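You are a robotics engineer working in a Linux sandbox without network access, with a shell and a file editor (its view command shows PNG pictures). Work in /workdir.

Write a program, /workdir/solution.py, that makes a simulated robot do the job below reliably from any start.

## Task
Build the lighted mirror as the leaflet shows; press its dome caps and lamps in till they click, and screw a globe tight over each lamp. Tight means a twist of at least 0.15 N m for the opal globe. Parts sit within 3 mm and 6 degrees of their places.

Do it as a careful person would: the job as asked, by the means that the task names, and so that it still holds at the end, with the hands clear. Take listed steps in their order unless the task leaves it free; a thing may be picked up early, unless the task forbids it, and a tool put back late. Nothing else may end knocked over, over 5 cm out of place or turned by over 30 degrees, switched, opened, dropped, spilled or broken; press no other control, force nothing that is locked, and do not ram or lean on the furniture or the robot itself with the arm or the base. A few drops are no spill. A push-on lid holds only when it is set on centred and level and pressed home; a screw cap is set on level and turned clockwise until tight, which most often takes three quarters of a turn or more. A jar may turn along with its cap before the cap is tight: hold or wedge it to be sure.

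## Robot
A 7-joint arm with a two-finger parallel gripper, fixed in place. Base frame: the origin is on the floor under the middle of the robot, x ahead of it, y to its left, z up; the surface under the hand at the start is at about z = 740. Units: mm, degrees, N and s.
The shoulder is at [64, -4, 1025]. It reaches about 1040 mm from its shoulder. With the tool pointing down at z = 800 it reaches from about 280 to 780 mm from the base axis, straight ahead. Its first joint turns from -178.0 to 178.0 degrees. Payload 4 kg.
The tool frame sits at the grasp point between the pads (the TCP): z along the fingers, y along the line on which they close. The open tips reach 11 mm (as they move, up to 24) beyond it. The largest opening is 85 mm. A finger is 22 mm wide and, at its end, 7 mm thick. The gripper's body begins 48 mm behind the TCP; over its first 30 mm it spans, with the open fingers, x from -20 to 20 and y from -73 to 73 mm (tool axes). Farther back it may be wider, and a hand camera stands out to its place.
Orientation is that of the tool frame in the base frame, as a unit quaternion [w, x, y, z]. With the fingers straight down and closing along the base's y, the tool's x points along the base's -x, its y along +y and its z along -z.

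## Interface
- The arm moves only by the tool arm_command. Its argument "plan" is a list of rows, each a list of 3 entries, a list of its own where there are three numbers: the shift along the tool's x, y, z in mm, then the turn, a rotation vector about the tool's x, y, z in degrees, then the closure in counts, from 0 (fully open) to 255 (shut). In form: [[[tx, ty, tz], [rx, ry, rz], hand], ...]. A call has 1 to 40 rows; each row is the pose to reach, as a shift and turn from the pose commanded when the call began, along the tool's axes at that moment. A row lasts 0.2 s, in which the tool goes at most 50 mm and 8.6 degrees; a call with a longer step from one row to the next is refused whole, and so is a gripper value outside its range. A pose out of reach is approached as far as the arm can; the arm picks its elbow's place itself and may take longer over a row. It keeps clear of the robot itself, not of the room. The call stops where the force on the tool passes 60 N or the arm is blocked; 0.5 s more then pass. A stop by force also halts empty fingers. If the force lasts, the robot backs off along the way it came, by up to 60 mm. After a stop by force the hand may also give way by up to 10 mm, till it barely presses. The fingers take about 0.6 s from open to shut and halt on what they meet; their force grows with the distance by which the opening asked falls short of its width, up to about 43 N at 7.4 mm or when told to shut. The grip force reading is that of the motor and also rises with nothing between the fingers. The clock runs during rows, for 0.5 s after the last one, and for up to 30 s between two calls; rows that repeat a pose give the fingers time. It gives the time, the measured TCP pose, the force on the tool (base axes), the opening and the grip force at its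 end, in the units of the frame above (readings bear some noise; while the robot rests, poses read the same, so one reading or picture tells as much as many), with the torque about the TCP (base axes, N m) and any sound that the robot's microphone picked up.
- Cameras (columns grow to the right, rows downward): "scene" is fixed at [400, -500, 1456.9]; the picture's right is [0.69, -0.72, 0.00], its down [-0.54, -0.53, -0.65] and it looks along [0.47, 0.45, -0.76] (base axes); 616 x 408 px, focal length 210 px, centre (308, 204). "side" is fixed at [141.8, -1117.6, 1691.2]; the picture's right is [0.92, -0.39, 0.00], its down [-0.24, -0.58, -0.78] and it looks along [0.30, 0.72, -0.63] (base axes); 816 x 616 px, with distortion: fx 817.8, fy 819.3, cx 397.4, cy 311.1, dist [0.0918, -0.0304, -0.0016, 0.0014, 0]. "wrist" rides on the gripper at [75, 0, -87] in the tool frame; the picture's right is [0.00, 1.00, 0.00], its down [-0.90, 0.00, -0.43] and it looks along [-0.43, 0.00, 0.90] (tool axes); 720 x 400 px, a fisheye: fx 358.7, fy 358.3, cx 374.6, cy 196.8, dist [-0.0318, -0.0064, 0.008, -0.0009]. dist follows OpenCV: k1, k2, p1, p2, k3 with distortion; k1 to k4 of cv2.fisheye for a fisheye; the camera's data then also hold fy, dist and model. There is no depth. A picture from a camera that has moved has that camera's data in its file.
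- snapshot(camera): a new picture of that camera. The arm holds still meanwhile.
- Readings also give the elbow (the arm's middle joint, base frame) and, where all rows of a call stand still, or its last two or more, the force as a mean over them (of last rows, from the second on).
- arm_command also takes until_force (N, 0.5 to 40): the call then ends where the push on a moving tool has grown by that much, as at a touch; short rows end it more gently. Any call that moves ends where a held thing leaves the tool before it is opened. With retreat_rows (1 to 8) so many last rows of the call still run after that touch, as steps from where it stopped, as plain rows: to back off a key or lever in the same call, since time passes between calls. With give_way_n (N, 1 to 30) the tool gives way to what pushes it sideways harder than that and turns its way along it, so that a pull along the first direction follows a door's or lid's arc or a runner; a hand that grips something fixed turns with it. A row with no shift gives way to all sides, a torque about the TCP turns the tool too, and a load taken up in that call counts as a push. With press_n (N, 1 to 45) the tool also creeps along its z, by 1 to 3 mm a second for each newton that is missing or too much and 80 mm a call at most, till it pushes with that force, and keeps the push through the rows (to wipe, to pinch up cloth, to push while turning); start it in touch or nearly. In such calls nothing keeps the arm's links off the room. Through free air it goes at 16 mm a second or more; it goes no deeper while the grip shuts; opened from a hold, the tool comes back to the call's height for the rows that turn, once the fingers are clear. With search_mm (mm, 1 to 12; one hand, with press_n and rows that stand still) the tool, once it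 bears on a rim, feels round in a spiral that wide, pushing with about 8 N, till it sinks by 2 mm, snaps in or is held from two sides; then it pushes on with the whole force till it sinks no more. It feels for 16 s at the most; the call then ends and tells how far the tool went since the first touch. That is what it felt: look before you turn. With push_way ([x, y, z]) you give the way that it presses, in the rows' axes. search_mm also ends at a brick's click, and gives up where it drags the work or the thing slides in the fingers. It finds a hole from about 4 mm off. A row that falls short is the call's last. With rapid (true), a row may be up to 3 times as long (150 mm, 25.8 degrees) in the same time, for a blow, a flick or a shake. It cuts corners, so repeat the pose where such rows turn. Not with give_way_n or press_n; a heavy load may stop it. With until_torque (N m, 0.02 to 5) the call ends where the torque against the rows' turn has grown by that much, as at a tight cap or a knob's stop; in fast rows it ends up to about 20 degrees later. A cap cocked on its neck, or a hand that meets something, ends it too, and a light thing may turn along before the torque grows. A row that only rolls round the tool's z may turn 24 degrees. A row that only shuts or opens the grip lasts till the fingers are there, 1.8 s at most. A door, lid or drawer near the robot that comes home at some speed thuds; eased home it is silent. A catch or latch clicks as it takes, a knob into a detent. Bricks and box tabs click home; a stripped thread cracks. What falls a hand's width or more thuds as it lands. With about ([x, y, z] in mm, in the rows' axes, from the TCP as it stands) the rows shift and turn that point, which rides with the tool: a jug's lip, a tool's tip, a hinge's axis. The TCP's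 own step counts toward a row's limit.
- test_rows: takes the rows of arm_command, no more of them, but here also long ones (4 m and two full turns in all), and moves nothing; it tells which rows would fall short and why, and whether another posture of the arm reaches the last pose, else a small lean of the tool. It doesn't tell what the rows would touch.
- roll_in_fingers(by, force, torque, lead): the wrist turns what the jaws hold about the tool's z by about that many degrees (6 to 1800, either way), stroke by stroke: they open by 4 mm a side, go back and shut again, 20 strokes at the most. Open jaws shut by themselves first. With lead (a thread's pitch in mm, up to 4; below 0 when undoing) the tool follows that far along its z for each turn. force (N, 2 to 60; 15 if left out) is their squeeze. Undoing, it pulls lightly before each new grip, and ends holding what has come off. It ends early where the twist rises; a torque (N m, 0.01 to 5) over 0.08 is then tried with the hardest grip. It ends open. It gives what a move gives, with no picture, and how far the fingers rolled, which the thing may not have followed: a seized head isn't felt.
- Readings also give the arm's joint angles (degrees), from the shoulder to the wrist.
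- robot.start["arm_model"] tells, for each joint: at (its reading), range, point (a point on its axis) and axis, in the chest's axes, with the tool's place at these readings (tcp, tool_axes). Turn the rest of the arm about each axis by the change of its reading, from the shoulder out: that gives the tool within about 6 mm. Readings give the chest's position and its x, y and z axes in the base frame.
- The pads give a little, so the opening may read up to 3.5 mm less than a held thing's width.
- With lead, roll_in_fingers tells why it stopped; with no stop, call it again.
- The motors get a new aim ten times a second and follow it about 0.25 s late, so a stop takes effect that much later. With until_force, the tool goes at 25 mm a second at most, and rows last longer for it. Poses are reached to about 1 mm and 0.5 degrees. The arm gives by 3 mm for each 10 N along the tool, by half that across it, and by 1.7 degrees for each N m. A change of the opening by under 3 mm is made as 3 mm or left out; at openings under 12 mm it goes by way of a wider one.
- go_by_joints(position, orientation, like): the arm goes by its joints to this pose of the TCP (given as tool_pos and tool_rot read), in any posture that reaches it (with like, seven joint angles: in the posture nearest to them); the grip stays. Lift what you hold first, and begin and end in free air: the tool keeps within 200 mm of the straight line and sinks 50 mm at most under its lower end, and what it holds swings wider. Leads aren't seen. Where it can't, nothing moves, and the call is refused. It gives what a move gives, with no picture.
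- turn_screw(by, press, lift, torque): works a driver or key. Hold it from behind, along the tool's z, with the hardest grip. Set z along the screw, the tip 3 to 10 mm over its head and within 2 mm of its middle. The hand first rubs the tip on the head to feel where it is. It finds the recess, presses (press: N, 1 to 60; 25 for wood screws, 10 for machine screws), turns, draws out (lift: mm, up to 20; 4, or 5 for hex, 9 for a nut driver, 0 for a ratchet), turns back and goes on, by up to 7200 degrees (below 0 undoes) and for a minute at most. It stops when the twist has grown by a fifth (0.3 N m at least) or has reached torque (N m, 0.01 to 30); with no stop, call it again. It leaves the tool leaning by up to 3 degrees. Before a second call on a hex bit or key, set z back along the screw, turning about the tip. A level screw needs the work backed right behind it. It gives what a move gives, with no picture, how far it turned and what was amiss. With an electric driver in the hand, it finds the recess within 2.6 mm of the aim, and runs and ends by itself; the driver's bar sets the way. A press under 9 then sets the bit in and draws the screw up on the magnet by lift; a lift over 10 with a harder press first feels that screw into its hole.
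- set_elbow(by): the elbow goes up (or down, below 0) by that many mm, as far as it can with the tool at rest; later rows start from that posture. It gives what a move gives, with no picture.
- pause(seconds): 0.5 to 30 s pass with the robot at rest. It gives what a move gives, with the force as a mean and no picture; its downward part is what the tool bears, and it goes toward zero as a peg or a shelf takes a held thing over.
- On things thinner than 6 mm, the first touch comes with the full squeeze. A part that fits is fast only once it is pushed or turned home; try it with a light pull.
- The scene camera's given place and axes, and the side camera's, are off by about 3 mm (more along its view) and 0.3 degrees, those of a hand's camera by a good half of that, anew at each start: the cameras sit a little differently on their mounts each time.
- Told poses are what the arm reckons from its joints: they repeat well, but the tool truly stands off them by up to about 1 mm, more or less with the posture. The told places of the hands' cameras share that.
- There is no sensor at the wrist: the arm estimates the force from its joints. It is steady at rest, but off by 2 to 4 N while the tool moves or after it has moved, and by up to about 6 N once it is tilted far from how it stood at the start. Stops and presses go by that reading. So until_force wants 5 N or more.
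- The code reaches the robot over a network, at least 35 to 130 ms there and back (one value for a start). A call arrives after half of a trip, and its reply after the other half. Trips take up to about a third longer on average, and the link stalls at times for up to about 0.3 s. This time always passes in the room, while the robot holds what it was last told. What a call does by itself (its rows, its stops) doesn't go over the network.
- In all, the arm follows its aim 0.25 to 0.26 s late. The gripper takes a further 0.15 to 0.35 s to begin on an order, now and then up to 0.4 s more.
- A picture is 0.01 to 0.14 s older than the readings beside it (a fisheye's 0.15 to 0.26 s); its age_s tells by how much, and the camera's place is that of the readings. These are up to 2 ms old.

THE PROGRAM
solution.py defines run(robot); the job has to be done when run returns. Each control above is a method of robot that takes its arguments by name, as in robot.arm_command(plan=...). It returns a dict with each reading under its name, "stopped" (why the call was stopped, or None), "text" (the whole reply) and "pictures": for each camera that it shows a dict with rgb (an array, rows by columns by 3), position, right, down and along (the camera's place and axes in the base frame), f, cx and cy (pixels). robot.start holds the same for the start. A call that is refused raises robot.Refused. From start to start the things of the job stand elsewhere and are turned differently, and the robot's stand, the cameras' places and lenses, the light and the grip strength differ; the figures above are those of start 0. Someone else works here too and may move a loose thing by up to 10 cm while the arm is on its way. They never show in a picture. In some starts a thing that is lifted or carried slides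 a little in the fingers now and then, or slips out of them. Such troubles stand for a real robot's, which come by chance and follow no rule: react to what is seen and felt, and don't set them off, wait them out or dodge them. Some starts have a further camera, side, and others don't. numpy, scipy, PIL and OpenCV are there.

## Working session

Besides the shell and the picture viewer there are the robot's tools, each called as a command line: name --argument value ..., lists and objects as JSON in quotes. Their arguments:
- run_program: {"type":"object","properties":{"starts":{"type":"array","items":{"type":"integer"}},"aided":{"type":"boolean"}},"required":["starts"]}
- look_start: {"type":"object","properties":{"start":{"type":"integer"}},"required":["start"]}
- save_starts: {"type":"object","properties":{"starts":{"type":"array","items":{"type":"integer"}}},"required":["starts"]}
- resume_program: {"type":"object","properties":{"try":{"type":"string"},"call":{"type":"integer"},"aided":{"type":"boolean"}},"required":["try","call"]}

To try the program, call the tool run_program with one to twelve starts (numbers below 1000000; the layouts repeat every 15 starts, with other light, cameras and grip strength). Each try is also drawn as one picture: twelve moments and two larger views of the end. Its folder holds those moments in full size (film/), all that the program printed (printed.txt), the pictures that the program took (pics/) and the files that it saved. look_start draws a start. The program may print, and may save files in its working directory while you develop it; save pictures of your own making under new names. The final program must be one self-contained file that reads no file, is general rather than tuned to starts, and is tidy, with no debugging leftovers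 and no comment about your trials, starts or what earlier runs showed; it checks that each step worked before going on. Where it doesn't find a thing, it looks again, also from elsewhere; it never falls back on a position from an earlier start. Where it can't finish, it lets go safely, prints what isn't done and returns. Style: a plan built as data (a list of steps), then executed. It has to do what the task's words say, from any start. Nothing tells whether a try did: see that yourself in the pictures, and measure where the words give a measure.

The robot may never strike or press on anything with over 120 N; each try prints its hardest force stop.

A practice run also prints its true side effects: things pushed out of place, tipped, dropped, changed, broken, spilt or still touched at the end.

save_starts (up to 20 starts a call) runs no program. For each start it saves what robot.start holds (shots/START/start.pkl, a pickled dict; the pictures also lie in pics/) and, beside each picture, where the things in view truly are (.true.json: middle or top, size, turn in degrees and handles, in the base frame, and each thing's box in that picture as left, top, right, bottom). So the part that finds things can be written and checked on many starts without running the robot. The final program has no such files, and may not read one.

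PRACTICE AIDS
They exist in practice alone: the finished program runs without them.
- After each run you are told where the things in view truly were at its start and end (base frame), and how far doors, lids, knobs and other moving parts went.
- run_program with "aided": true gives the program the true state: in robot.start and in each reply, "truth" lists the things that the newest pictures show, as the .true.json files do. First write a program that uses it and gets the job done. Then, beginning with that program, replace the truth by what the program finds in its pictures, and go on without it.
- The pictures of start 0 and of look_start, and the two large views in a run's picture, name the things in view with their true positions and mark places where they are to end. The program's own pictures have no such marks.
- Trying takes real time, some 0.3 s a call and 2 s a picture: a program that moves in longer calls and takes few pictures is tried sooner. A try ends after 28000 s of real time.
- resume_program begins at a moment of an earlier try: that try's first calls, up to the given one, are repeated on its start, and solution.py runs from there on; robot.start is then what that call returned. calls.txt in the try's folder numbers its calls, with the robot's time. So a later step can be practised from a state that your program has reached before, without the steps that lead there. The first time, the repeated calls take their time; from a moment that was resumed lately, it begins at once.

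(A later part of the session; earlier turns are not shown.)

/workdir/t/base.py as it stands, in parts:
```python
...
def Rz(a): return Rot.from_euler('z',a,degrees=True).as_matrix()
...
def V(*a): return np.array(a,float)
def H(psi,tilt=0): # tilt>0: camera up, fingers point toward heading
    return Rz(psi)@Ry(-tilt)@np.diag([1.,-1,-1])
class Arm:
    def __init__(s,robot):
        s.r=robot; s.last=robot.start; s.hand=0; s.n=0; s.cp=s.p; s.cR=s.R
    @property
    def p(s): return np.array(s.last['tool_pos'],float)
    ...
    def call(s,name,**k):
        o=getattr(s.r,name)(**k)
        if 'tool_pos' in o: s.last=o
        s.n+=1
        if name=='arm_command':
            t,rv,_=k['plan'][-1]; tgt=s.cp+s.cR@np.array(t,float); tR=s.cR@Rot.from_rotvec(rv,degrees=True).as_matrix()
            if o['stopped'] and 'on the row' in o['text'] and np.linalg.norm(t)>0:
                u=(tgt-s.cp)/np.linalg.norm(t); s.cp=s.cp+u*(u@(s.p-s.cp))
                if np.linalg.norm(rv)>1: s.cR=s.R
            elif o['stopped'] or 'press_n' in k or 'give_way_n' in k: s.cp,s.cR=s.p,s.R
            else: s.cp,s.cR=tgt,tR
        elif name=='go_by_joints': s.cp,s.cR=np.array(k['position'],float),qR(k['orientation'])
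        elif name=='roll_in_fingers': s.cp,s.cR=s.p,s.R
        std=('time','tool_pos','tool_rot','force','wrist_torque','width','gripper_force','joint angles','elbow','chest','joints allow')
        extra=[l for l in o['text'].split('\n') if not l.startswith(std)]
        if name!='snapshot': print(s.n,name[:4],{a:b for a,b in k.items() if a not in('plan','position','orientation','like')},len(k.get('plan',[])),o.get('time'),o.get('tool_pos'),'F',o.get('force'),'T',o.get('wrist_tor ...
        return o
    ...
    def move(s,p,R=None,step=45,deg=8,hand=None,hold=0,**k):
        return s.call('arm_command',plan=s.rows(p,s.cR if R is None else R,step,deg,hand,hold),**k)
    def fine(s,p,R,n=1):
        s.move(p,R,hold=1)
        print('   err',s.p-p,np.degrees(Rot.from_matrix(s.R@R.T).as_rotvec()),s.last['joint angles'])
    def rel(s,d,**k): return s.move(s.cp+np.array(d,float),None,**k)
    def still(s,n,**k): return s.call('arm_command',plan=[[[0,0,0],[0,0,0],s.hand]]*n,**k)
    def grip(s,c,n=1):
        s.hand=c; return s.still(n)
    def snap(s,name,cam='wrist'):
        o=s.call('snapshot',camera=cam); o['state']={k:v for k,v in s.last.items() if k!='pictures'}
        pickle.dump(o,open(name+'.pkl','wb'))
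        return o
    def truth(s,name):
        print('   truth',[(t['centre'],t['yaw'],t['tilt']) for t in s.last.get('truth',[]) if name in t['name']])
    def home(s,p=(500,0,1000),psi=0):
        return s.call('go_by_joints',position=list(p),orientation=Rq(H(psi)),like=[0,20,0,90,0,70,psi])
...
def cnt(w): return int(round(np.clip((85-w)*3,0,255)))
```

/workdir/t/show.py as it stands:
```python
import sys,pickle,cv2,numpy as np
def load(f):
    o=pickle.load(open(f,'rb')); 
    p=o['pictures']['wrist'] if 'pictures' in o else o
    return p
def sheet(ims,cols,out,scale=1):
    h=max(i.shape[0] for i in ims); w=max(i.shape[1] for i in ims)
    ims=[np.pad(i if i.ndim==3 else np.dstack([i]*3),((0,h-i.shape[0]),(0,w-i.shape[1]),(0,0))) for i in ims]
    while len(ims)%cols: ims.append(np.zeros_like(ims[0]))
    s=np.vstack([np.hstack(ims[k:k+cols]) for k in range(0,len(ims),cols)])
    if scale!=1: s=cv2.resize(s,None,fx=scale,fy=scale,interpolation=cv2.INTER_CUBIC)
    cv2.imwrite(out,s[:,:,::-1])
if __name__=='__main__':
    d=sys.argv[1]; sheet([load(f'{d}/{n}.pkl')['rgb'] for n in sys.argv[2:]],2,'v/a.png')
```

View /workdir/v/a.png

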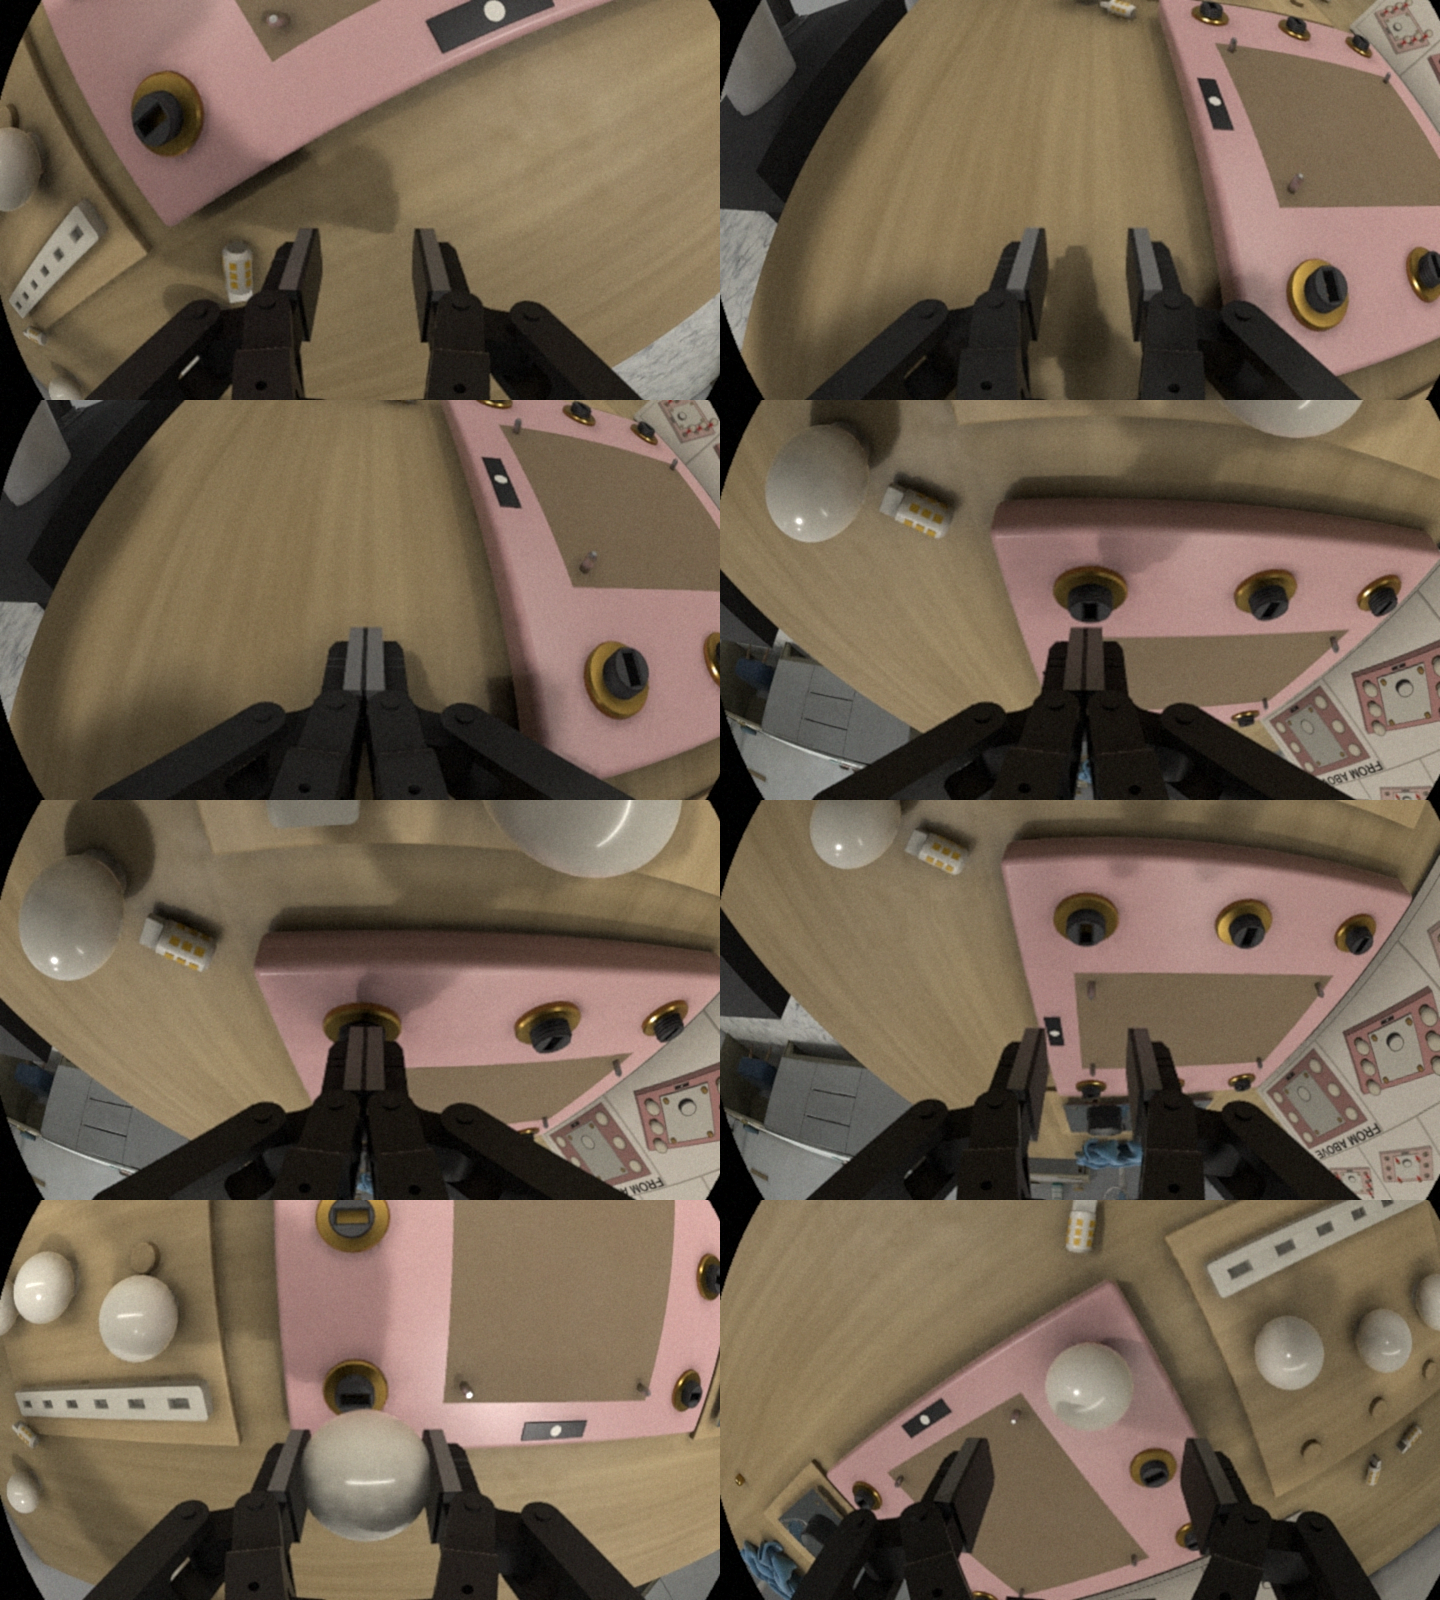

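```bash
cd /workdir
python3 - <<'E'
s=open('/workdir/t/base.py').read()
s=s.replace("s.cp=s.p; s.cR=s.R\n","s.cp=s.p; s.cR=s.R; s.k=1\n",1)
s=s.replace("""            else: s.cp,s.cR=tgt,tR
""","""            else: s.cp,s.cR=tgt,tR
            if o['stopped'] or 'press_n' in k: s.k=0
            elif np.linalg.norm(t)>10 and np.linalg.norm(o['force'])<5.5:
                s.k+=1; g=max(1/s.k,0.15); s.cp=s.cp+g*(s.p-s.cp); s.cR=s.cR@Rot.from_rotvec(g*Rot.from_matrix(s.cR.T@s.R).as_rotvec()).as_matrix()
""")
s=s.replace("elif name=='roll_in_fingers': s.cp,s.cR=s.p,s.R","elif name=='roll_in_fingers': s.cp,s.cR=s.p,s.R; s.k=0")
s=s.replace("    def truth(s,name):","""    def find(s,name,near,cam='side'):
        T=[t for t in s.call('snapshot',camera=cam)['truth'] if name in t['name']]
        t=min(T,key=lambda t:np.linalg.norm(np.array(t['centre'][:2])-near[:2])); print('   found',t['centre'],t['yaw'],t['tilt'],t['foot_top_z']); return np.array(t['centre']),t['yaw']
    def truth(s,name):""")
open('/workdir/t/base.py','w').write(s)
E
cat > t/e3.py <<'E'
def lampR(yaw):  # lying, blade toward yaw, blade on edge
    h=Rz(yaw)@V(1,0,0); z=-h; x=V(0,0,1); return np.column_stack([x,np.cross(z,x),z])
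def run(robot):
    a=Arm(robot); t0=time.time()
    a.home((500,-100,1000),0)
    a.move([451,-26,820],H(-29),hand=cnt(34))
    c,yaw=a.find('lamp',V(451,-26),'wrist')
    c=c-4*(Rz(yaw)@V(1,0,0))
    a.move(c+[0,0,90],H(yaw))
    a.fine(c+[0,0,40],H(yaw)); a.snap('l0')
    a.fine(c+[0,0,19],H(yaw)); a.grip(255); a.snap('l1')
    a.rel([0,0,80]); a.move([440,-200,846],H(0)); a.move([440,-200,816],H(90))
    a.fine([440,-200,772],H(90)); a.rel([0,0,-12],step=2,until_force=6); a.grip(cnt(30)); a.snap('l2')
    a.rel([0,0,50])
    c,yaw=a.find('lamp',V(440,-200),'wrist')
    R=H(90,60); o=c+V(0,8,0)
    corner=o+V(0,-12,-6); p=corner-R@V(-11,0,24.2)
    a.move(p+[0,0,60],R); a.fine(p+[0,0,15],R); a.snap('l3')
    a.rel([0,0,-20],step=2,until_force=6); print('touch',a.p-p); a.fine(a.cp+[0,0,1.0],R); a.snap('l4')
    a.grip(255); a.snap('l5')
    Ro=lampR(90); rel_R=a.R.T@Ro; rel_p=a.R.T@(o-a.p); print(rel_p)
    a.rel([0,0,80]); a.snap('l6'); a.find('lamp',V(440,-200),'wrist')
    Rt=H(90,-30)
    s=V(536,10,774); p=s-Rt@rel_p
    a.move(p+[0,0,60],Rt); a.fine(p+[0,0,12],Rt); a.snap('l7'); a.find('lamp',s,'wrist')
    a.rel([0,0,-16],step=1.5,until_force=6); print('touch',a.p-p); a.snap('l8')
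    a.still(10,press_n=25,search_mm=4,push_way=[float(x) for x in Rt.T@V(0,0,-1)]); print('end',a.p-p); a.snap('l9')
    a.grip(cnt(30)); a.rel([0,0,60]); a.snap('l10'); a.find('lamp',s,'wrist')
    # globe
    a.move([437,80,900],H(0),hand=cnt(70)); c,_=a.find('globe',V(437,80),'wrist'); a.fine(c+[0,0,50],H(0)); a.snap('g0')
    a.fine(c+[0,0,11],H(0)); a.grip(255); a.snap('g1')
    a.rel([0,0,90]); a.move([536,10,864],H(0)); a.fine([536,10,838],H(0)); a.snap('g2')
    a.rel([0,0,-45],step=3,until_force=6); a.snap('g3'); a.still(3); a.find('globe',s,'wrist')
    for i in range(8):
        o=a.call('arm_command',plan=[[[0,0,0],[0,0,10*k],255] for k in range(1,16)],press_n=6,until_torque=0.25); a.find('globe',s,'wrist'); print(a.last['joint angles'])
        if o['stopped']: break
        a.grip(cnt(56)); a.call('arm_command',plan=[[[0,0,0],[0,0,-22.5*k],a.hand] for k in range(1,8)]); a.grip(255)
    a.grip(cnt(70)); a.rel([0,0,60]); a.snap('g5'); print(time.time()-t0)
E
cat t/base.py t/e3.py > solution.py
```

```text
(no output)
```

run_program --starts '[0]' --aided true

```text
start 0: the program ran to its end; ended at 170 s after 96 calls; force stops 0; side effects: none; picture: runs/005_start0/film.png
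truly, at the start (base frame, mm): mirror frame middle [619.0, -105.0, 757.0], turned -90.0 degrees; mirror pane middle [595.0, -370.0, 767.0], turned -90.0 degrees; dome cap middle [686.0, -543.0, 747.0], turned -87.0 degrees; dome cap middle [765.0, -417.0, 747.0], turned 152.0 degrees; dome cap middle [421.0, -501.0, 747.0], turned -66.0 degrees; dome cap middle [820.0, -344.0, 747.0], turned -104.0 degrees; capsule lamp middle [766.0, 193.0, 747.0], turned 166.0 degrees; capsule lamp middle [622.0, 338.0, 747.0], turned 171.0 degrees; capsule lamp middle [692.0, 329.0, 747.0], turned -45.0 degrees; capsule lamp middle [451.0, -26.0, 747.0], turned 151.0 degrees; capsule lamp middle [757.0, 244.0, 747.0], turned -69.0 degrees; capsule lamp middle [497.0, 313.0, 755.0], turned -33.0 degrees; opal globe middle [612.0, 272.0, 771.0], turned -90.0 degrees; opal globe middle [613.0, 198.0, 771.0], turned -90.0 degrees; opal globe middle [437.0, 80.0, 763.0], turned 170.0 degrees; opal globe middle [583.0, 119.0, 771.0], turned -146.0 degrees
truly, at the end (base frame, mm): mirror frame middle [619.0, -104.0, 757.0], turned -90.0 degrees; mirror pane middle [595.0, -370.0, 767.0], turned -90.0 degrees; dome cap middle [686.0, -543.0, 747.0], turned -87.0 degrees; dome cap middle [765.0, -417.0, 747.0], turned 152.0 degrees; dome cap middle [421.0, -501.0, 747.0], turned -66.0 degrees; dome cap middle [820.0, -344.0, 747.0], turned -104.0 degrees; capsule lamp middle [766.0, 193.0, 747.0], turned 166.0 degrees; capsule lamp middle [622.0, 338.0, 747.0], turned 171.0 degrees; capsule lamp middle [692.0, 329.0, 747.0], turned -45.0 degrees; capsule lamp middle [537.0, 10.0, 782.0], turned 93.0 degrees; capsule lamp middle [757.0, 244.0, 747.0], turned -69.0 degrees; capsule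 lamp middle [497.0, 313.0, 755.0], turned -33.0 degrees; opal globe middle [612.0, 272.0, 771.0], turned -90.0 degrees; opal globe middle [613.0, 198.0, 771.0], turned -90.0 degrees; opal globe middle [537.0, 10.0, 789.0], turned 162.0 degrees; opal globe middle [583.0, 119.0, 771.0], turned -146.0 degrees
{} 7 129.4 [536.5, 9.6, 794.7] F [1.9, 0.6, -0.1] T [0.03, 0.25, 0.09] w 56.8 0.1 []
76 arm_ {} 1 131.4 [536.7, 9.4, 794.9] F [4.1, -1.0, -0.2] T [0.07, 0.28, 0.12] w 42.0 42.8 ['mean force: [3.24, -0.45, -0.02]']
77 arm_ {'press_n': 6, 'until_torque': 0.25} 15 135.9 [536.4, 9.6, 794.2] F [2.8, -2.5, 5.0] T [0.17, 0.24, 0.16] w 42.0 42.7 []
   found [537.0, 10.0, 791.0] 139.0 0 [768.0, 814.0]
[-21.0, 46.5, -35.4, 98.6, 35.6, 46.3, -151.3]
79 arm_ {} 1 137.7 [536.4, 9.6, 794.2] F [2.5, 0.2, 0.0] T [0.13, 0.26, 0.13] w 56.8 0.1 ['mean force: [2.52, -0.11, 0.33]']
80 arm_ {} 7 140.8 [536.3, 9.6, 792.0] F [0.4, 1.7, 0.7] T [-0.19, -0.04, 0.06] w 56.8 0.0 []
81 arm_ {} 1 142.5 [536.6, 9.4, 792.0] F [2.8, 0.2, 1.3] T [-0.16, 0.03, 0.06] w 42.0 43.0 ['mean force: [1.88, 0.64, 1.05]']
82 arm_ {'press_n': 6, 'until_torque': 0.25} 15 148.1 [536.7, 9.6, 791.2] F [-0.7, -2.5, 7.7] T [0.0, -0.26, 0.06] w 42.0 42.8 []
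   found [537.0, 10.0, 790.0] -11.0 0 [767.0, 813.0]
[-20.0, 46.3, -33.5, 98.6, 33.9, 45.4, -142.3]
84 arm_ {} 1 149.7 [536.6, 9.6, 791.2] F [-0.8, -0.6, 1.6] T [0.13, -0.22, 0.05] w 56.4 0.0 ['mean force: [-0.73, -0.7, 1.64]']
85 arm_ {} 7 152.8 [536.3, 9.5, 788.1] F [2.0, -0.3, 1.7] T [0.18, 0.36, 0.2] w 56.4 0.1 []
86 arm_ {} 1 154.7 [536.3, 9.1, 788.5] F [2.7, -0.9, 2.3] T [0.05, 0.13, 0.22] w 41.6 42.6 ['mean force: [2.21, -0.72, 2.3]']
87 arm_ {'press_n': 6, 'until_torque': 0.25} 15 159.2 [536.8, 9.8, 787.5] F [4.4, 1.3, 4.4] T [-0.11, 0.42, 0.24] w 41.6 42.5 []
   found [537.0, 10.0, 789.0] -161.0 0 [766.0, 812.0]
[-21.3, 47.5, -36.1, 98.7, 37.0, 46.1, -137.5]
89 arm_ {} 1 160.7 [535.7, 9.9, 785.3] F [2.5, 0.5, 1.3] T [0.01, 0.37, 0.2] w 56.4 0.0 ['mean force: [2.84, 0.77, 3.06]']
90 arm_ {} 7 163.9 [536.2, 9.8, 785.4] F [1.6, 0.6, 1.5] T [-0.07, 0.13, 0.11] w 56.4 0.1 []
91 arm_ {} 1 165.1 [537.0, 9.7, 785.3] F [2.3, -1.5, 2.7] T [0.03, -0.03, 0.08] w 41.6 42.7 ['mean force: [1.82, -0.77, 2.3]']
92 arm_ {'press_n': 6, 'until_torque': 0.25} 15 167.0 [537.0, 9.5, 785.1] F [2.8, 0.3, 1.4] T [0.06, 0.3, -0.04] w 41.6 42.8 ['stopped in row 5: the torque grew by the amount asked; the commanded pose is now the measured one']
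   found [537.0, 10.0, 789.0] 162.0 0 [766.0, 812.0]
[-33.1, 60.0, -61.5, 97.9, 59.9, 61.4, -33.5]
94 arm_ {} 1 168.3 [536.9, 9.5, 785.1] F [1.9, 0.7, 1.2] T [0.05, 0.31, 0.11] w 70.5 0.0 ['mean force: [2.02, 0.68, 1.17]']
95 arm_ {} 2 169.5 [537.2, 9.3, 845.4] F [0.3, 1.4, -0.3] T [-0.02, 0.01, 0.09] w 70.5 0.0 []
272.15609860420227
```

```bash
cd /workdir; d=$(ls -d runs/* | tail -1); cut -c1-420 $d/printed.txt | sed 's/the force on the tool changed by as much as was asked//; s/the commanded pose now lies on the row.s line, as far along as the tool got/LINE/' | grep -v '^[0-9]* arm_ {} .*\[\]$'; python3 t/show.py $d l0 l3 l5 l7 l9 l10 g3 g5
```

```text
1 go_b {} 0 6.5 [500.7, -99.9, 999.7] F [2.7, 1.6, 1.7] T [-0.13, 0.37, 0.12] w 85.1 0.1 []
   found [451.0, -26.0, 747.0] 151.0 90 [740.0, 754.0]
   err [-0.2  -0.16 -0.1 ] [ 0.33 -0.09  0.04] [-31.6, 42.4, -39.8, 114.6, 43.0, 38.7, 114.9]
   err [ 0.4   0.44 -0.2 ] [ 0.33 -0.09  0.04] [-29.6, 44.5, -37.0, 115.2, 45.8, 35.6, 112.5]
8 arm_ {} 1 17.3 [454.7, -27.4, 765.7] F [2.1, 0.8, 0.1] T [0.02, 0.24, 0.08] w 14.1 42.7 ['mean force: [2.16, 0.72, 0.17]']
   err [-0.5  0.3  0.2] [ 0.    0.   -0.16] [-45.5, 42.7, -26.0, 108.9, 30.9, 35.4, 89.7]
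14 arm_ {'until_force': 6} 6 28.7 [440.3, -199.6, 765.7] F [1.4, 2.1, 2.5] T [-0.2, 0.16, 0.07] w 14.1 41.9 ["stopped in row 5: ; LINE"]
15 arm_ {} 1 29.9 [440.2, -199.6, 765.7] F [1.3, 2.0, 2.2] T [-0.21, 0.17, 0.07] w 30.4 0.1 ['mean force: [1.29, 2.07, 2.24]']
   found [440.0, -195.0, 747.0] 180.0 90 [740.0, 755.0]
   err [0.1  0.86 0.07] [ 0.02  0.15 -0.1 ] [-70.7, 80.1, -45.2, 64.5, 2.7, 88.5, 128.5]
22 arm_ {'until_force': 6} 10 37.5 [440.1, -214.6, 761.1] F [0.4, 1.6, 2.7] T [-0.25, 0.01, 0.2] w 30.4 0.1 ["stopped in row 10: ; LINE"]
touch [ 0.1  -0.14 -1.53]
   err [ 0.07 -0.33  0.2 ] [ 0.02  0.15 -0.1 ] [-70.4, 81.6, -44.7, 63.7, 3.3, 88.0, 129.3]
25 arm_ {} 1 39.9 [440.1, -214.6, 762.3] F [0.7, 0.9, 2.5] T [-0.28, 0.03, 0.23] w 13.7 42.8 ['mean force: [0.67, 0.92, 2.59]']
[ 0.54 -0.11 31.55]
   found [441.0, -195.0, 827.0] 180.0 90 [819.0, 836.0]
   err [-0.71 -0.21  0.31] [0.24 0.16 0.29] [12.3, 46.7, -13.4, 92.8, 42.8, 62.3, 40.2]
   found [536.0, 11.0, 795.0] 100.0 0 [778.0, 811.0]
34 arm_ {'until_force': 6} 11 47.8 [535.7, 25.5, 809.5] F [1.4, 0.1, 0.7] T [0.2, -0.01, 0.03] w 13.7 42.3 ["stopped in row 6: ; LINE"]
touch [-0.41  0.19  7.91]
36 arm_ {'press_n': 25, 'search_mm': 4, 'push_way': [0.49999999999999994, 0.0, 0.8660254037844387]} 10 64.2 [538.8, 25.3, 800.6] F [1.0, -2.2, 1.9] T [0.37, -0.12, 0.06] w 14.1 43.1 ['mean force: [1.21, -0.46, 9.56]', 'the tool went since the first touch: [2.9, -0.1, -9.1]', 'heard: snap', 'stopped in row 10: it sank and bears again, or is held from two sides; the commanded pose is now the measured one']
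end [ 2.69 -0.01 -0.99]
38 arm_ {} 1 65.5 [539.3, 26.2, 800.2] F [1.0, -1.1, 0.8] T [0.27, -0.12, 0.1] w 29.6 0.0 ['mean force: [0.79, -1.58, 1.15]']
   found [538.0, 10.0, 782.0] 93.0 0 [766.0, 798.0]
   found [437.0, 80.0, 763.0] 170.0 0 [740.0, 785.0]
   err [ 0.  -0.2 -0.1] [-0.23  0.11  0.11] [8.9, 30.9, -4.1, 116.3, 4.1, 33.0, -15.8]
   err [-0.3  0.   0.2] [-0.11  0.    0.11] [9.5, 36.0, -3.3, 117.8, 4.7, 26.3, -16.3]
47 arm_ {} 1 74.3 [436.7, 80.0, 774.2] F [1.1, 0.6, 3.7] T [0.06, 0.12, 0.22] w 42.0 42.6 ['mean force: [1.16, 0.49, 3.72]']
   err [ 0.5 -0.7 -0.6] [0.23 0.   0.11] [-1.7, 36.5, -3.8, 97.2, 2.8, 46.4, -3.3]
53 arm_ {'until_force': 6} 16 81.5 [536.8, 9.5, 806.1] F [3.6, 1.2, -1.2] T [-0.02, 0.33, 0.05] w 42.0 43.0 ["stopped in row 14: ; LINE"]
55 arm_ {} 3 82.9 [536.8, 9.5, 806.1] F [2.7, 1.4, -1.9] T [-0.03, 0.32, 0.05] w 42.0 42.2 ['mean force: [3.02, 1.24, -1.57]']
   found [537.0, 10.0, 796.0] 169.0 0 [773.0, 818.0]
57 arm_ {'press_n': 6, 'until_torque': 0.25} 15 89.1 [536.2, 9.6, 805.5] F [-0.6, 2.5, 9.2] T [-0.21, 0.29, 0.2] w 42.0 42.5 []
   found [537.0, 10.0, 794.0] 19.0 0 [771.0, 817.0]
[24.8, 43.7, 37.7, 100.1, -34.7, 48.2, -121.0]
59 arm_ {} 1 90.9 [536.2, 9.6, 805.5] F [1.4, 2.2, 2.6] T [-0.16, 0.21, 0.17] w 56.0 0.0 ['mean force: [1.45, 2.42, 2.54]']
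61 arm_ {} 1 95.4 [536.1, 9.6, 802.9] F [0.9, 1.7, 2.0] T [-0.24, 0.13, 0.11] w 42.0 42.9 ['mean force: [0.97, 1.64, 2.0]']
62 arm_ {'press_n': 6, 'until_torque': 0.25} 15 101.0 [536.8, 9.7, 802.4] F [1.1, -0.1, 6.6] T [0.07, 0.15, 0.11] w 42.0 42.6 []
   found [537.0, 10.0, 793.0] -131.0 0 [770.0, 816.0]
[-2.3, 40.0, -5.0, 98.8, 4.8, 41.3, -147.7]
64 arm_ {} 1 102.8 [536.8, 9.7, 802.4] F [1.0, -0.8, 1.5] T [0.2, 0.09, 0.15] w 55.7 0.1 ['mean force: [1.02, -0.74, 1.71]']
66 arm_ {} 1 107.3 [536.2, 9.4, 800.4] F [1.8, 0.9, 3.3] T [-0.02, 0.37, 0.05] w 42.0 43.1 ['mean force: [1.6, 0.83, 2.73]']
67 arm_ {'press_n': 6, 'until_torque': 0.25} 15 112.3 [536.5, 9.7, 799.6] F [-1.2, 1.3, 6.6] T [-0.05, -0.02, 0.14] w 42.0 42.4 []
   found [537.0, 10.0, 792.0] 79.0 0 [770.0, 815.0]
[-10.5, 41.9, -18.0, 98.4, 17.9, 42.6, -151.4]
69 arm_ {} 1 114.1 [536.4, 9.7, 799.5] F [-0.1, 1.4, 0.1] T [-0.02, -0.1, 0.12] w 55.7 0.1 ['mean force: [0.13, 1.35, 0.29]']
71 arm_ {} 1 119.0 [536.4, 9.2, 797.7] F [4.1, 0.0, -0.4] T [-0.14, 0.22, 0.08] w 42.0 42.9 ['mean force: [3.18, 0.45, -0.15]']
72 arm_ {'press_n': 6, 'until_torque': 0.25} 15 124.5 [536.7, 9.6, 796.7] F [0.9, -1.2, 4.7] T [0.21, 0.09, 0.11] w 42.0 42.7 []
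   found [537.0, 10.0, 792.0] -71.0 0 [769.0, 814.0]
[-18.8, 45.1, -31.6, 98.5, 31.4, 45.4, -155.1]
74 arm_ {} 1 126.3 [536.7, 9.6, 796.6] F [1.0, -0.5, 0.9] T [0.2, 0.1, 0.1] w 56.8 0.0 ['mean force: [1.11, -0.58, 0.96]']
76 arm_ {} 1 131.4 [536.7, 9.4, 794.9] F [4.1, -1.0, -0.2] T [0.07, 0.28, 0.12] w 42.0 42.8 ['mean force: [3.24, -0.45, -0.02]']
77 arm_ {'press_n': 6, 'until_torque': 0.25} 15 135.9 [536.4, 9.6, 794.2] F [2.8, -2.5, 5.0] T [0.17, 0.24, 0.16] w 42.0 42.7 []
   found [537.0, 10.0, 791.0] 139.0 0 [768.0, 814.0]
[-21.0, 46.5, -35.4, 98.6, 35.6, 46.3, -151.3]
79 arm_ {} 1 137.7 [536.4, 9.6, 794.2] F [2.5, 0.2, 0.0] T [0.13, 0.26, 0.13] w 56.8 0.1 ['mean force: [2.52, -0.11, 0.33]']
81 arm_ {} 1 142.5 [536.6, 9.4, 792.0] F [2.8, 0.2, 1.3] T [-0.16, 0.03, 0.06] w 42.0 43.0 ['mean force: [1.88, 0.64, 1.05]']
82 arm_ {'press_n': 6, 'until_torque': 0.25} 15 148.1 [536.7, 9.6, 791.2] F [-0.7, -2.5, 7.7] T [0.0, -0.26, 0.06] w 42.0 42.8 []
   found [537.0, 10.0, 790.0] -11.0 0 [767.0, 813.0]
[-20.0, 46.3, -33.5, 98.6, 33.9, 45.4, -142.3]
84 arm_ {} 1 149.7 [536.6, 9.6, 791.2] F [-0.8, -0.6, 1.6] T [0.13, -0.22, 0.05] w 56.4 0.0 ['mean force: [-0.73, -0.7, 1.64]']
86 arm_ {} 1 154.7 [536.3, 9.1, 788.5] F [2.7, -0.9, 2.3] T [0.05, 0.13, 0.22] w 41.6 42.6 ['mean force: [2.21, -0.72, 2.3]']
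87 arm_ {'press_n': 6, 'until_torque': 0.25} 15 159.2 [536.8, 9.8, 787.5] F [4.4, 1.3, 4.4] T [-0.11, 0.42, 0.24] w 41.6 42.5 []
   found [537.0, 10.0, 789.0] -161.0 0 [766.0, 812.0]
[-21.3, 47.5, -36.1, 98.7, 37.0, 46.1, -137.5]
89 arm_ {} 1 160.7 [535.7, 9.9, 785.3] F [2.5, 0.5, 1.3] T [0.01, 0.37, 0.2] w 56.4 0.0 ['mean force: [2.84, 0.77, 3.06]']
91 arm_ {} 1 165.1 [537.0, 9.7, 785.3] F [2.3, -1.5, 2.7] T [0.03, -0.03, 0.08] w 41.6 42.7 ['mean force: [1.82, -0.77, 2.3]']
92 arm_ {'press_n': 6, 'until_torque': 0.25} 15 167.0 [537.0, 9.5, 785.1] F [2.8, 0.3, 1.4] T [0.06, 0.3, -0.04] w 41.6 42.8 ['stopped in row 5: the torque grew by the amount asked; the commanded pose is now the measured one']
   found [537.0, 10.0, 789.0] 162.0 0 [766.0, 812.0]
[-33.1, 60.0, -61.5, 97.9, 59.9, 61.4, -33.5]
94 arm_ {} 1 168.3 [536.9, 9.5, 785.1] F [1.9, 0.7, 1.2] T [0.05, 0.31, 0.11] w 70.5 0.0 ['mean force: [2.02, 0.68, 1.17]']
272.15609860420227
```

View /workdir/v/a.png

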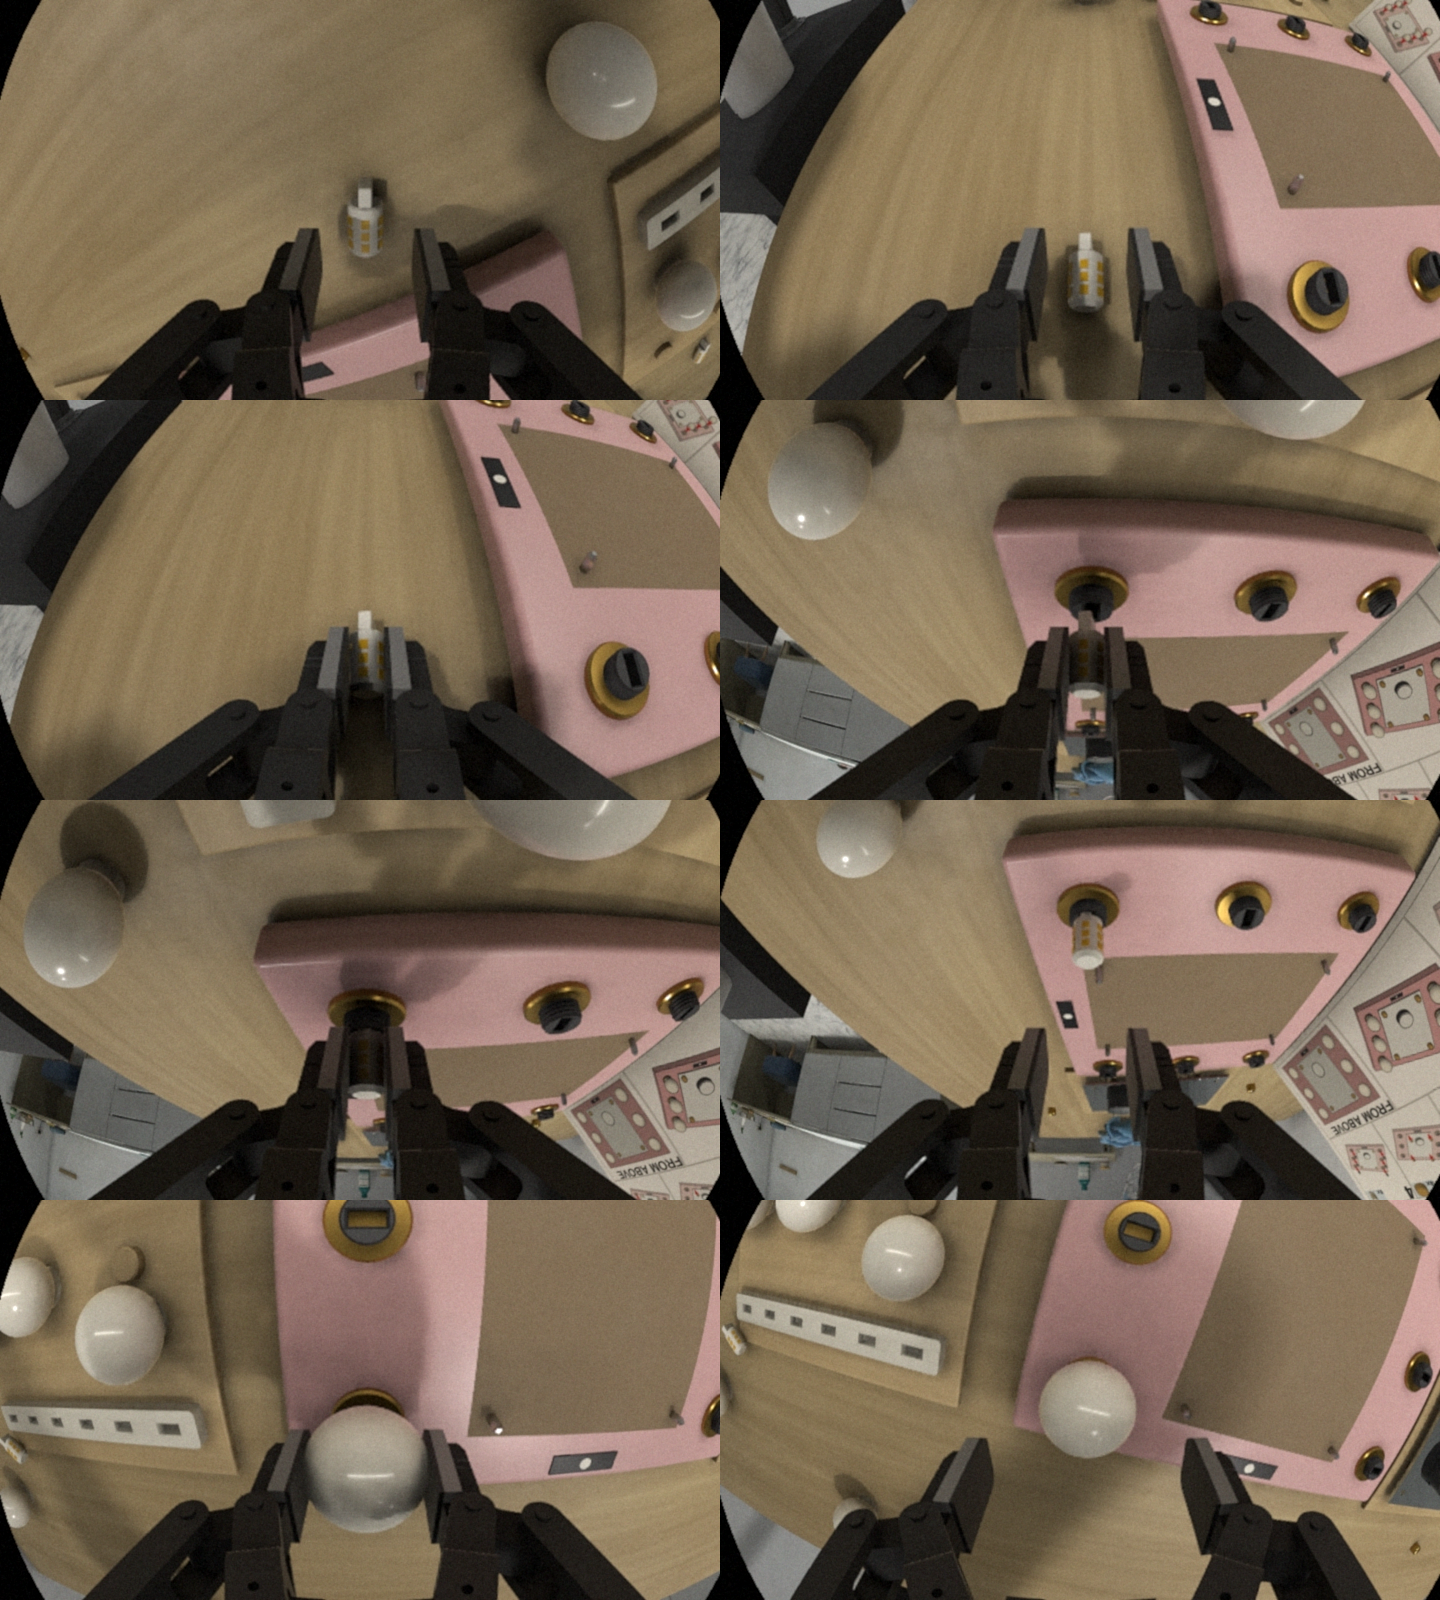

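```bash
cd /workdir
cat > t/e4.py <<'E'
def run(robot):
    a=Arm(robot); a.hand=255; s=V(537,10)
    def turn(d,n=1,hold=2,**k):
        o=a.call('arm_command',plan=[[[0,0,0],[0,0,d*min(i,n)/n],a.hand] for i in range(1,n+1+hold)],**k); print('     j7',o['joint angles'][6], 'psi %.1f'%np.degrees(np.arctan2(a.R[1,0],a.R[0,0])))
    turn(10,2)
    for i in range(30):
        turn(4)
        if i%4==3: a.find('globe',s,'wrist')
        if 'heard' in a.last['text']: break
    a.find('globe',s,'wrist')
E
cat t/base.py t/e4.py > solution.py; sed -n 86,93p runs/005_start0/calls.txt
```

```text
86 154.7 s arm_command
87 159.2 s arm_command
88 159.5 s snapshot
89 160.7 s arm_command
90 163.9 s arm_command
91 165.1 s arm_command
92 167.0 s arm_command
93 167.1 s snapshot
```

resume_program --try "runs/005_start0" --call 91 --aided true

```text
start 0: the program ran to its end; ended at 205 s after 39 calls; force stops 0; side effects: vm globe2 is still touched; picture: runs/006_start0/film.png
truly, at the start (base frame, mm): mirror frame middle [619.0, -105.0, 757.0], turned -90.0 degrees; mirror pane middle [595.0, -370.0, 767.0], turned -90.0 degrees; dome cap middle [686.0, -543.0, 747.0], turned -87.0 degrees; dome cap middle [765.0, -417.0, 747.0], turned 152.0 degrees; dome cap middle [421.0, -501.0, 747.0], turned -66.0 degrees; dome cap middle [820.0, -344.0, 747.0], turned -104.0 degrees; capsule lamp middle [766.0, 193.0, 747.0], turned 166.0 degrees; capsule lamp middle [622.0, 338.0, 747.0], turned 171.0 degrees; capsule lamp middle [692.0, 329.0, 747.0], turned -45.0 degrees; capsule lamp middle [451.0, -26.0, 747.0], turned 151.0 degrees; capsule lamp middle [757.0, 244.0, 747.0], turned -69.0 degrees; capsule lamp middle [497.0, 313.0, 755.0], turned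 -33.0 degrees; opal globe middle [612.0, 272.0, 771.0], turned -90.0 degrees; opal globe middle [613.0, 198.0, 771.0], turned -90.0 degrees; opal globe middle [437.0, 80.0, 763.0], turned 170.0 degrees; opal globe middle [583.0, 119.0, 771.0], turned -146.0 degrees
truly, at the end (base frame, mm): mirror frame middle [619.0, -104.0, 757.0], turned -90.0 degrees; mirror pane middle [595.0, -370.0, 767.0], turned -90.0 degrees; dome cap middle [686.0, -543.0, 747.0], turned -87.0 degrees; dome cap middle [765.0, -417.0, 747.0], turned 152.0 degrees; dome cap middle [421.0, -501.0, 747.0], turned -66.0 degrees; dome cap middle [820.0, -344.0, 747.0], turned -104.0 degrees; capsule lamp middle [766.0, 193.0, 747.0], turned 166.0 degrees; capsule lamp middle [622.0, 338.0, 747.0], turned 171.0 degrees; capsule lamp middle [692.0, 329.0, 747.0], turned -45.0 degrees; capsule lamp middle [537.0, 10.0, 782.0], turned 93.0 degrees; capsule lamp middle [757.0, 244.0, 747.0], turned -69.0 degrees; capsule lamp middle [497.0, 313.0, 755.0], turned -33.0 degrees; opal globe middle [612.0, 272.0, 771.0], turned -90.0 degrees; opal globe middle [613.0, 198.0, 771.0], turned -90.0 degrees; opal globe middle [537.0, 10.0, 789.0], turned 154.0 degrees; opal globe middle [583.0, 119.0, 771.0], turned -146.0 degrees
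, 9.9, 784.8] F [0.4, 0.2, 0.8] T [0.03, -0.02, 0.95] w 42.4 42.8 ['mean force: [0.49, 0.31, 0.82]']
     j7 -67.3 psi -20.3
   found [537.0, 10.0, 789.0] 154.0 0 [766.0, 812.0]
22 arm_ {} 3 188.0 [535.8, 10.0, 784.8] F [-0.7, 3.0, 0.5] T [-0.04, 0.06, 0.81] w 42.4 42.4 ['mean force: [-0.17, 2.47, 0.71]']
     j7 -70.8 psi -24.2
23 arm_ {} 3 190.0 [536.0, 10.0, 784.7] F [1.2, 1.3, 0.8] T [-0.05, 0.18, 0.63] w 42.4 42.6 ['mean force: [1.55, 1.34, 0.86]']
     j7 -74.8 psi -28.8
24 arm_ {} 3 191.2 [535.9, 10.1, 784.9] F [-0.9, 1.6, 1.9] T [0.16, 0.08, 0.35] w 42.0 42.6 ['mean force: [-0.27, 0.88, 1.89]']
     j7 -78.2 psi -33.1
25 arm_ {} 3 192.5 [536.8, 9.3, 785.1] F [2.3, -0.9, 1.7] T [0.11, 0.07, 0.48] w 41.6 42.9 ['mean force: [1.49, -0.15, 1.61]']
     j7 -81.1 psi -36.7
   found [537.0, 10.0, 789.0] 154.0 0 [766.0, 812.0]
27 arm_ {} 3 193.8 [536.0, 10.3, 785.2] F [1.5, -0.6, 2.2] T [0.2, 0.25, 0.82] w 42.0 42.9 ['mean force: [1.32, -0.61, 2.01]']
     j7 -84.7 psi -40.0
28 arm_ {} 3 195.1 [536.0, 10.8, 785.2] F [-0.3, 3.3, 1.0] T [0.07, 0.24, 0.76] w 42.4 42.8 ['mean force: [0.06, 2.97, 1.01]']
     j7 -88.0 psi -44.0
29 arm_ {} 3 196.3 [536.9, 9.6, 785.4] F [4.5, 0.7, 1.9] T [0.23, 0.39, 0.63] w 42.4 42.9 ['mean force: [3.86, 0.82, 1.92]']
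     j7 -91.4 psi -48.4
30 arm_ {} 3 197.5 [536.6, 10.4, 785.2] F [3.3, 0.7, 0.4] T [0.19, 0.47, 0.51] w 42.4 43.3 ['mean force: [3.53, 1.16, 0.5]']
     j7 -95.0 psi -52.5
   found [538.0, 10.0, 789.0] 154.0 0 [766.0, 812.0]
32 arm_ {} 3 198.9 [536.4, 10.7, 785.3] F [2.8, 3.6, -0.5] T [0.1, 0.31, 0.47] w 42.0 42.6 ['mean force: [3.71, 3.28, -0.3]']
     j7 -98.4 psi -56.6
33 arm_ {} 3 200.1 [536.6, 10.6, 785.4] F [4.3, 2.2, 0.2] T [0.14, 0.31, 0.77] w 41.6 42.8 ['mean force: [4.2, 2.31, 0.19]']
     j7 -101.9 psi -60.3
34 arm_ {} 3 201.4 [536.5, 10.8, 785.6] F [2.4, 2.5, 0.3] T [0.11, 0.17, 0.95] w 42.0 43.4 ['mean force: [2.88, 2.26, 0.38]']
     j7 -104.9 psi -63.8
35 arm_ {} 3 202.6 [536.7, 10.3, 785.5] F [5.4, 4.6, 1.8] T [-0.28, 0.42, 0.82] w 42.4 42.7 ['mean force: [5.27, 4.07, 1.62]']
     j7 -108.4 psi -68.2
   found [538.0, 10.0, 789.0] 154.0 0 [766.0, 812.0]
37 arm_ {} 3 204.0 [536.8, 10.1, 785.6] F [3.7, 0.6, 1.5] T [0.29, 0.09, 0.75] w 42.4 42.4 ['mean force: [3.73, 0.74, 1.49]']
     j7 -111.8 psi -72.4
38 arm_ {} 3 205.2 [536.9, 9.8, 785.7] F [4.1, 1.5, 1.9] T [0.08, 0.08, 0.6] w 42.4 42.6 ['mean force: [3.95, 1.49, 1.93]']
     j7 -116.0 psi -76.8
   found [537.0, 10.0, 789.0] 154.0 0 [766.0, 812.0]
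```

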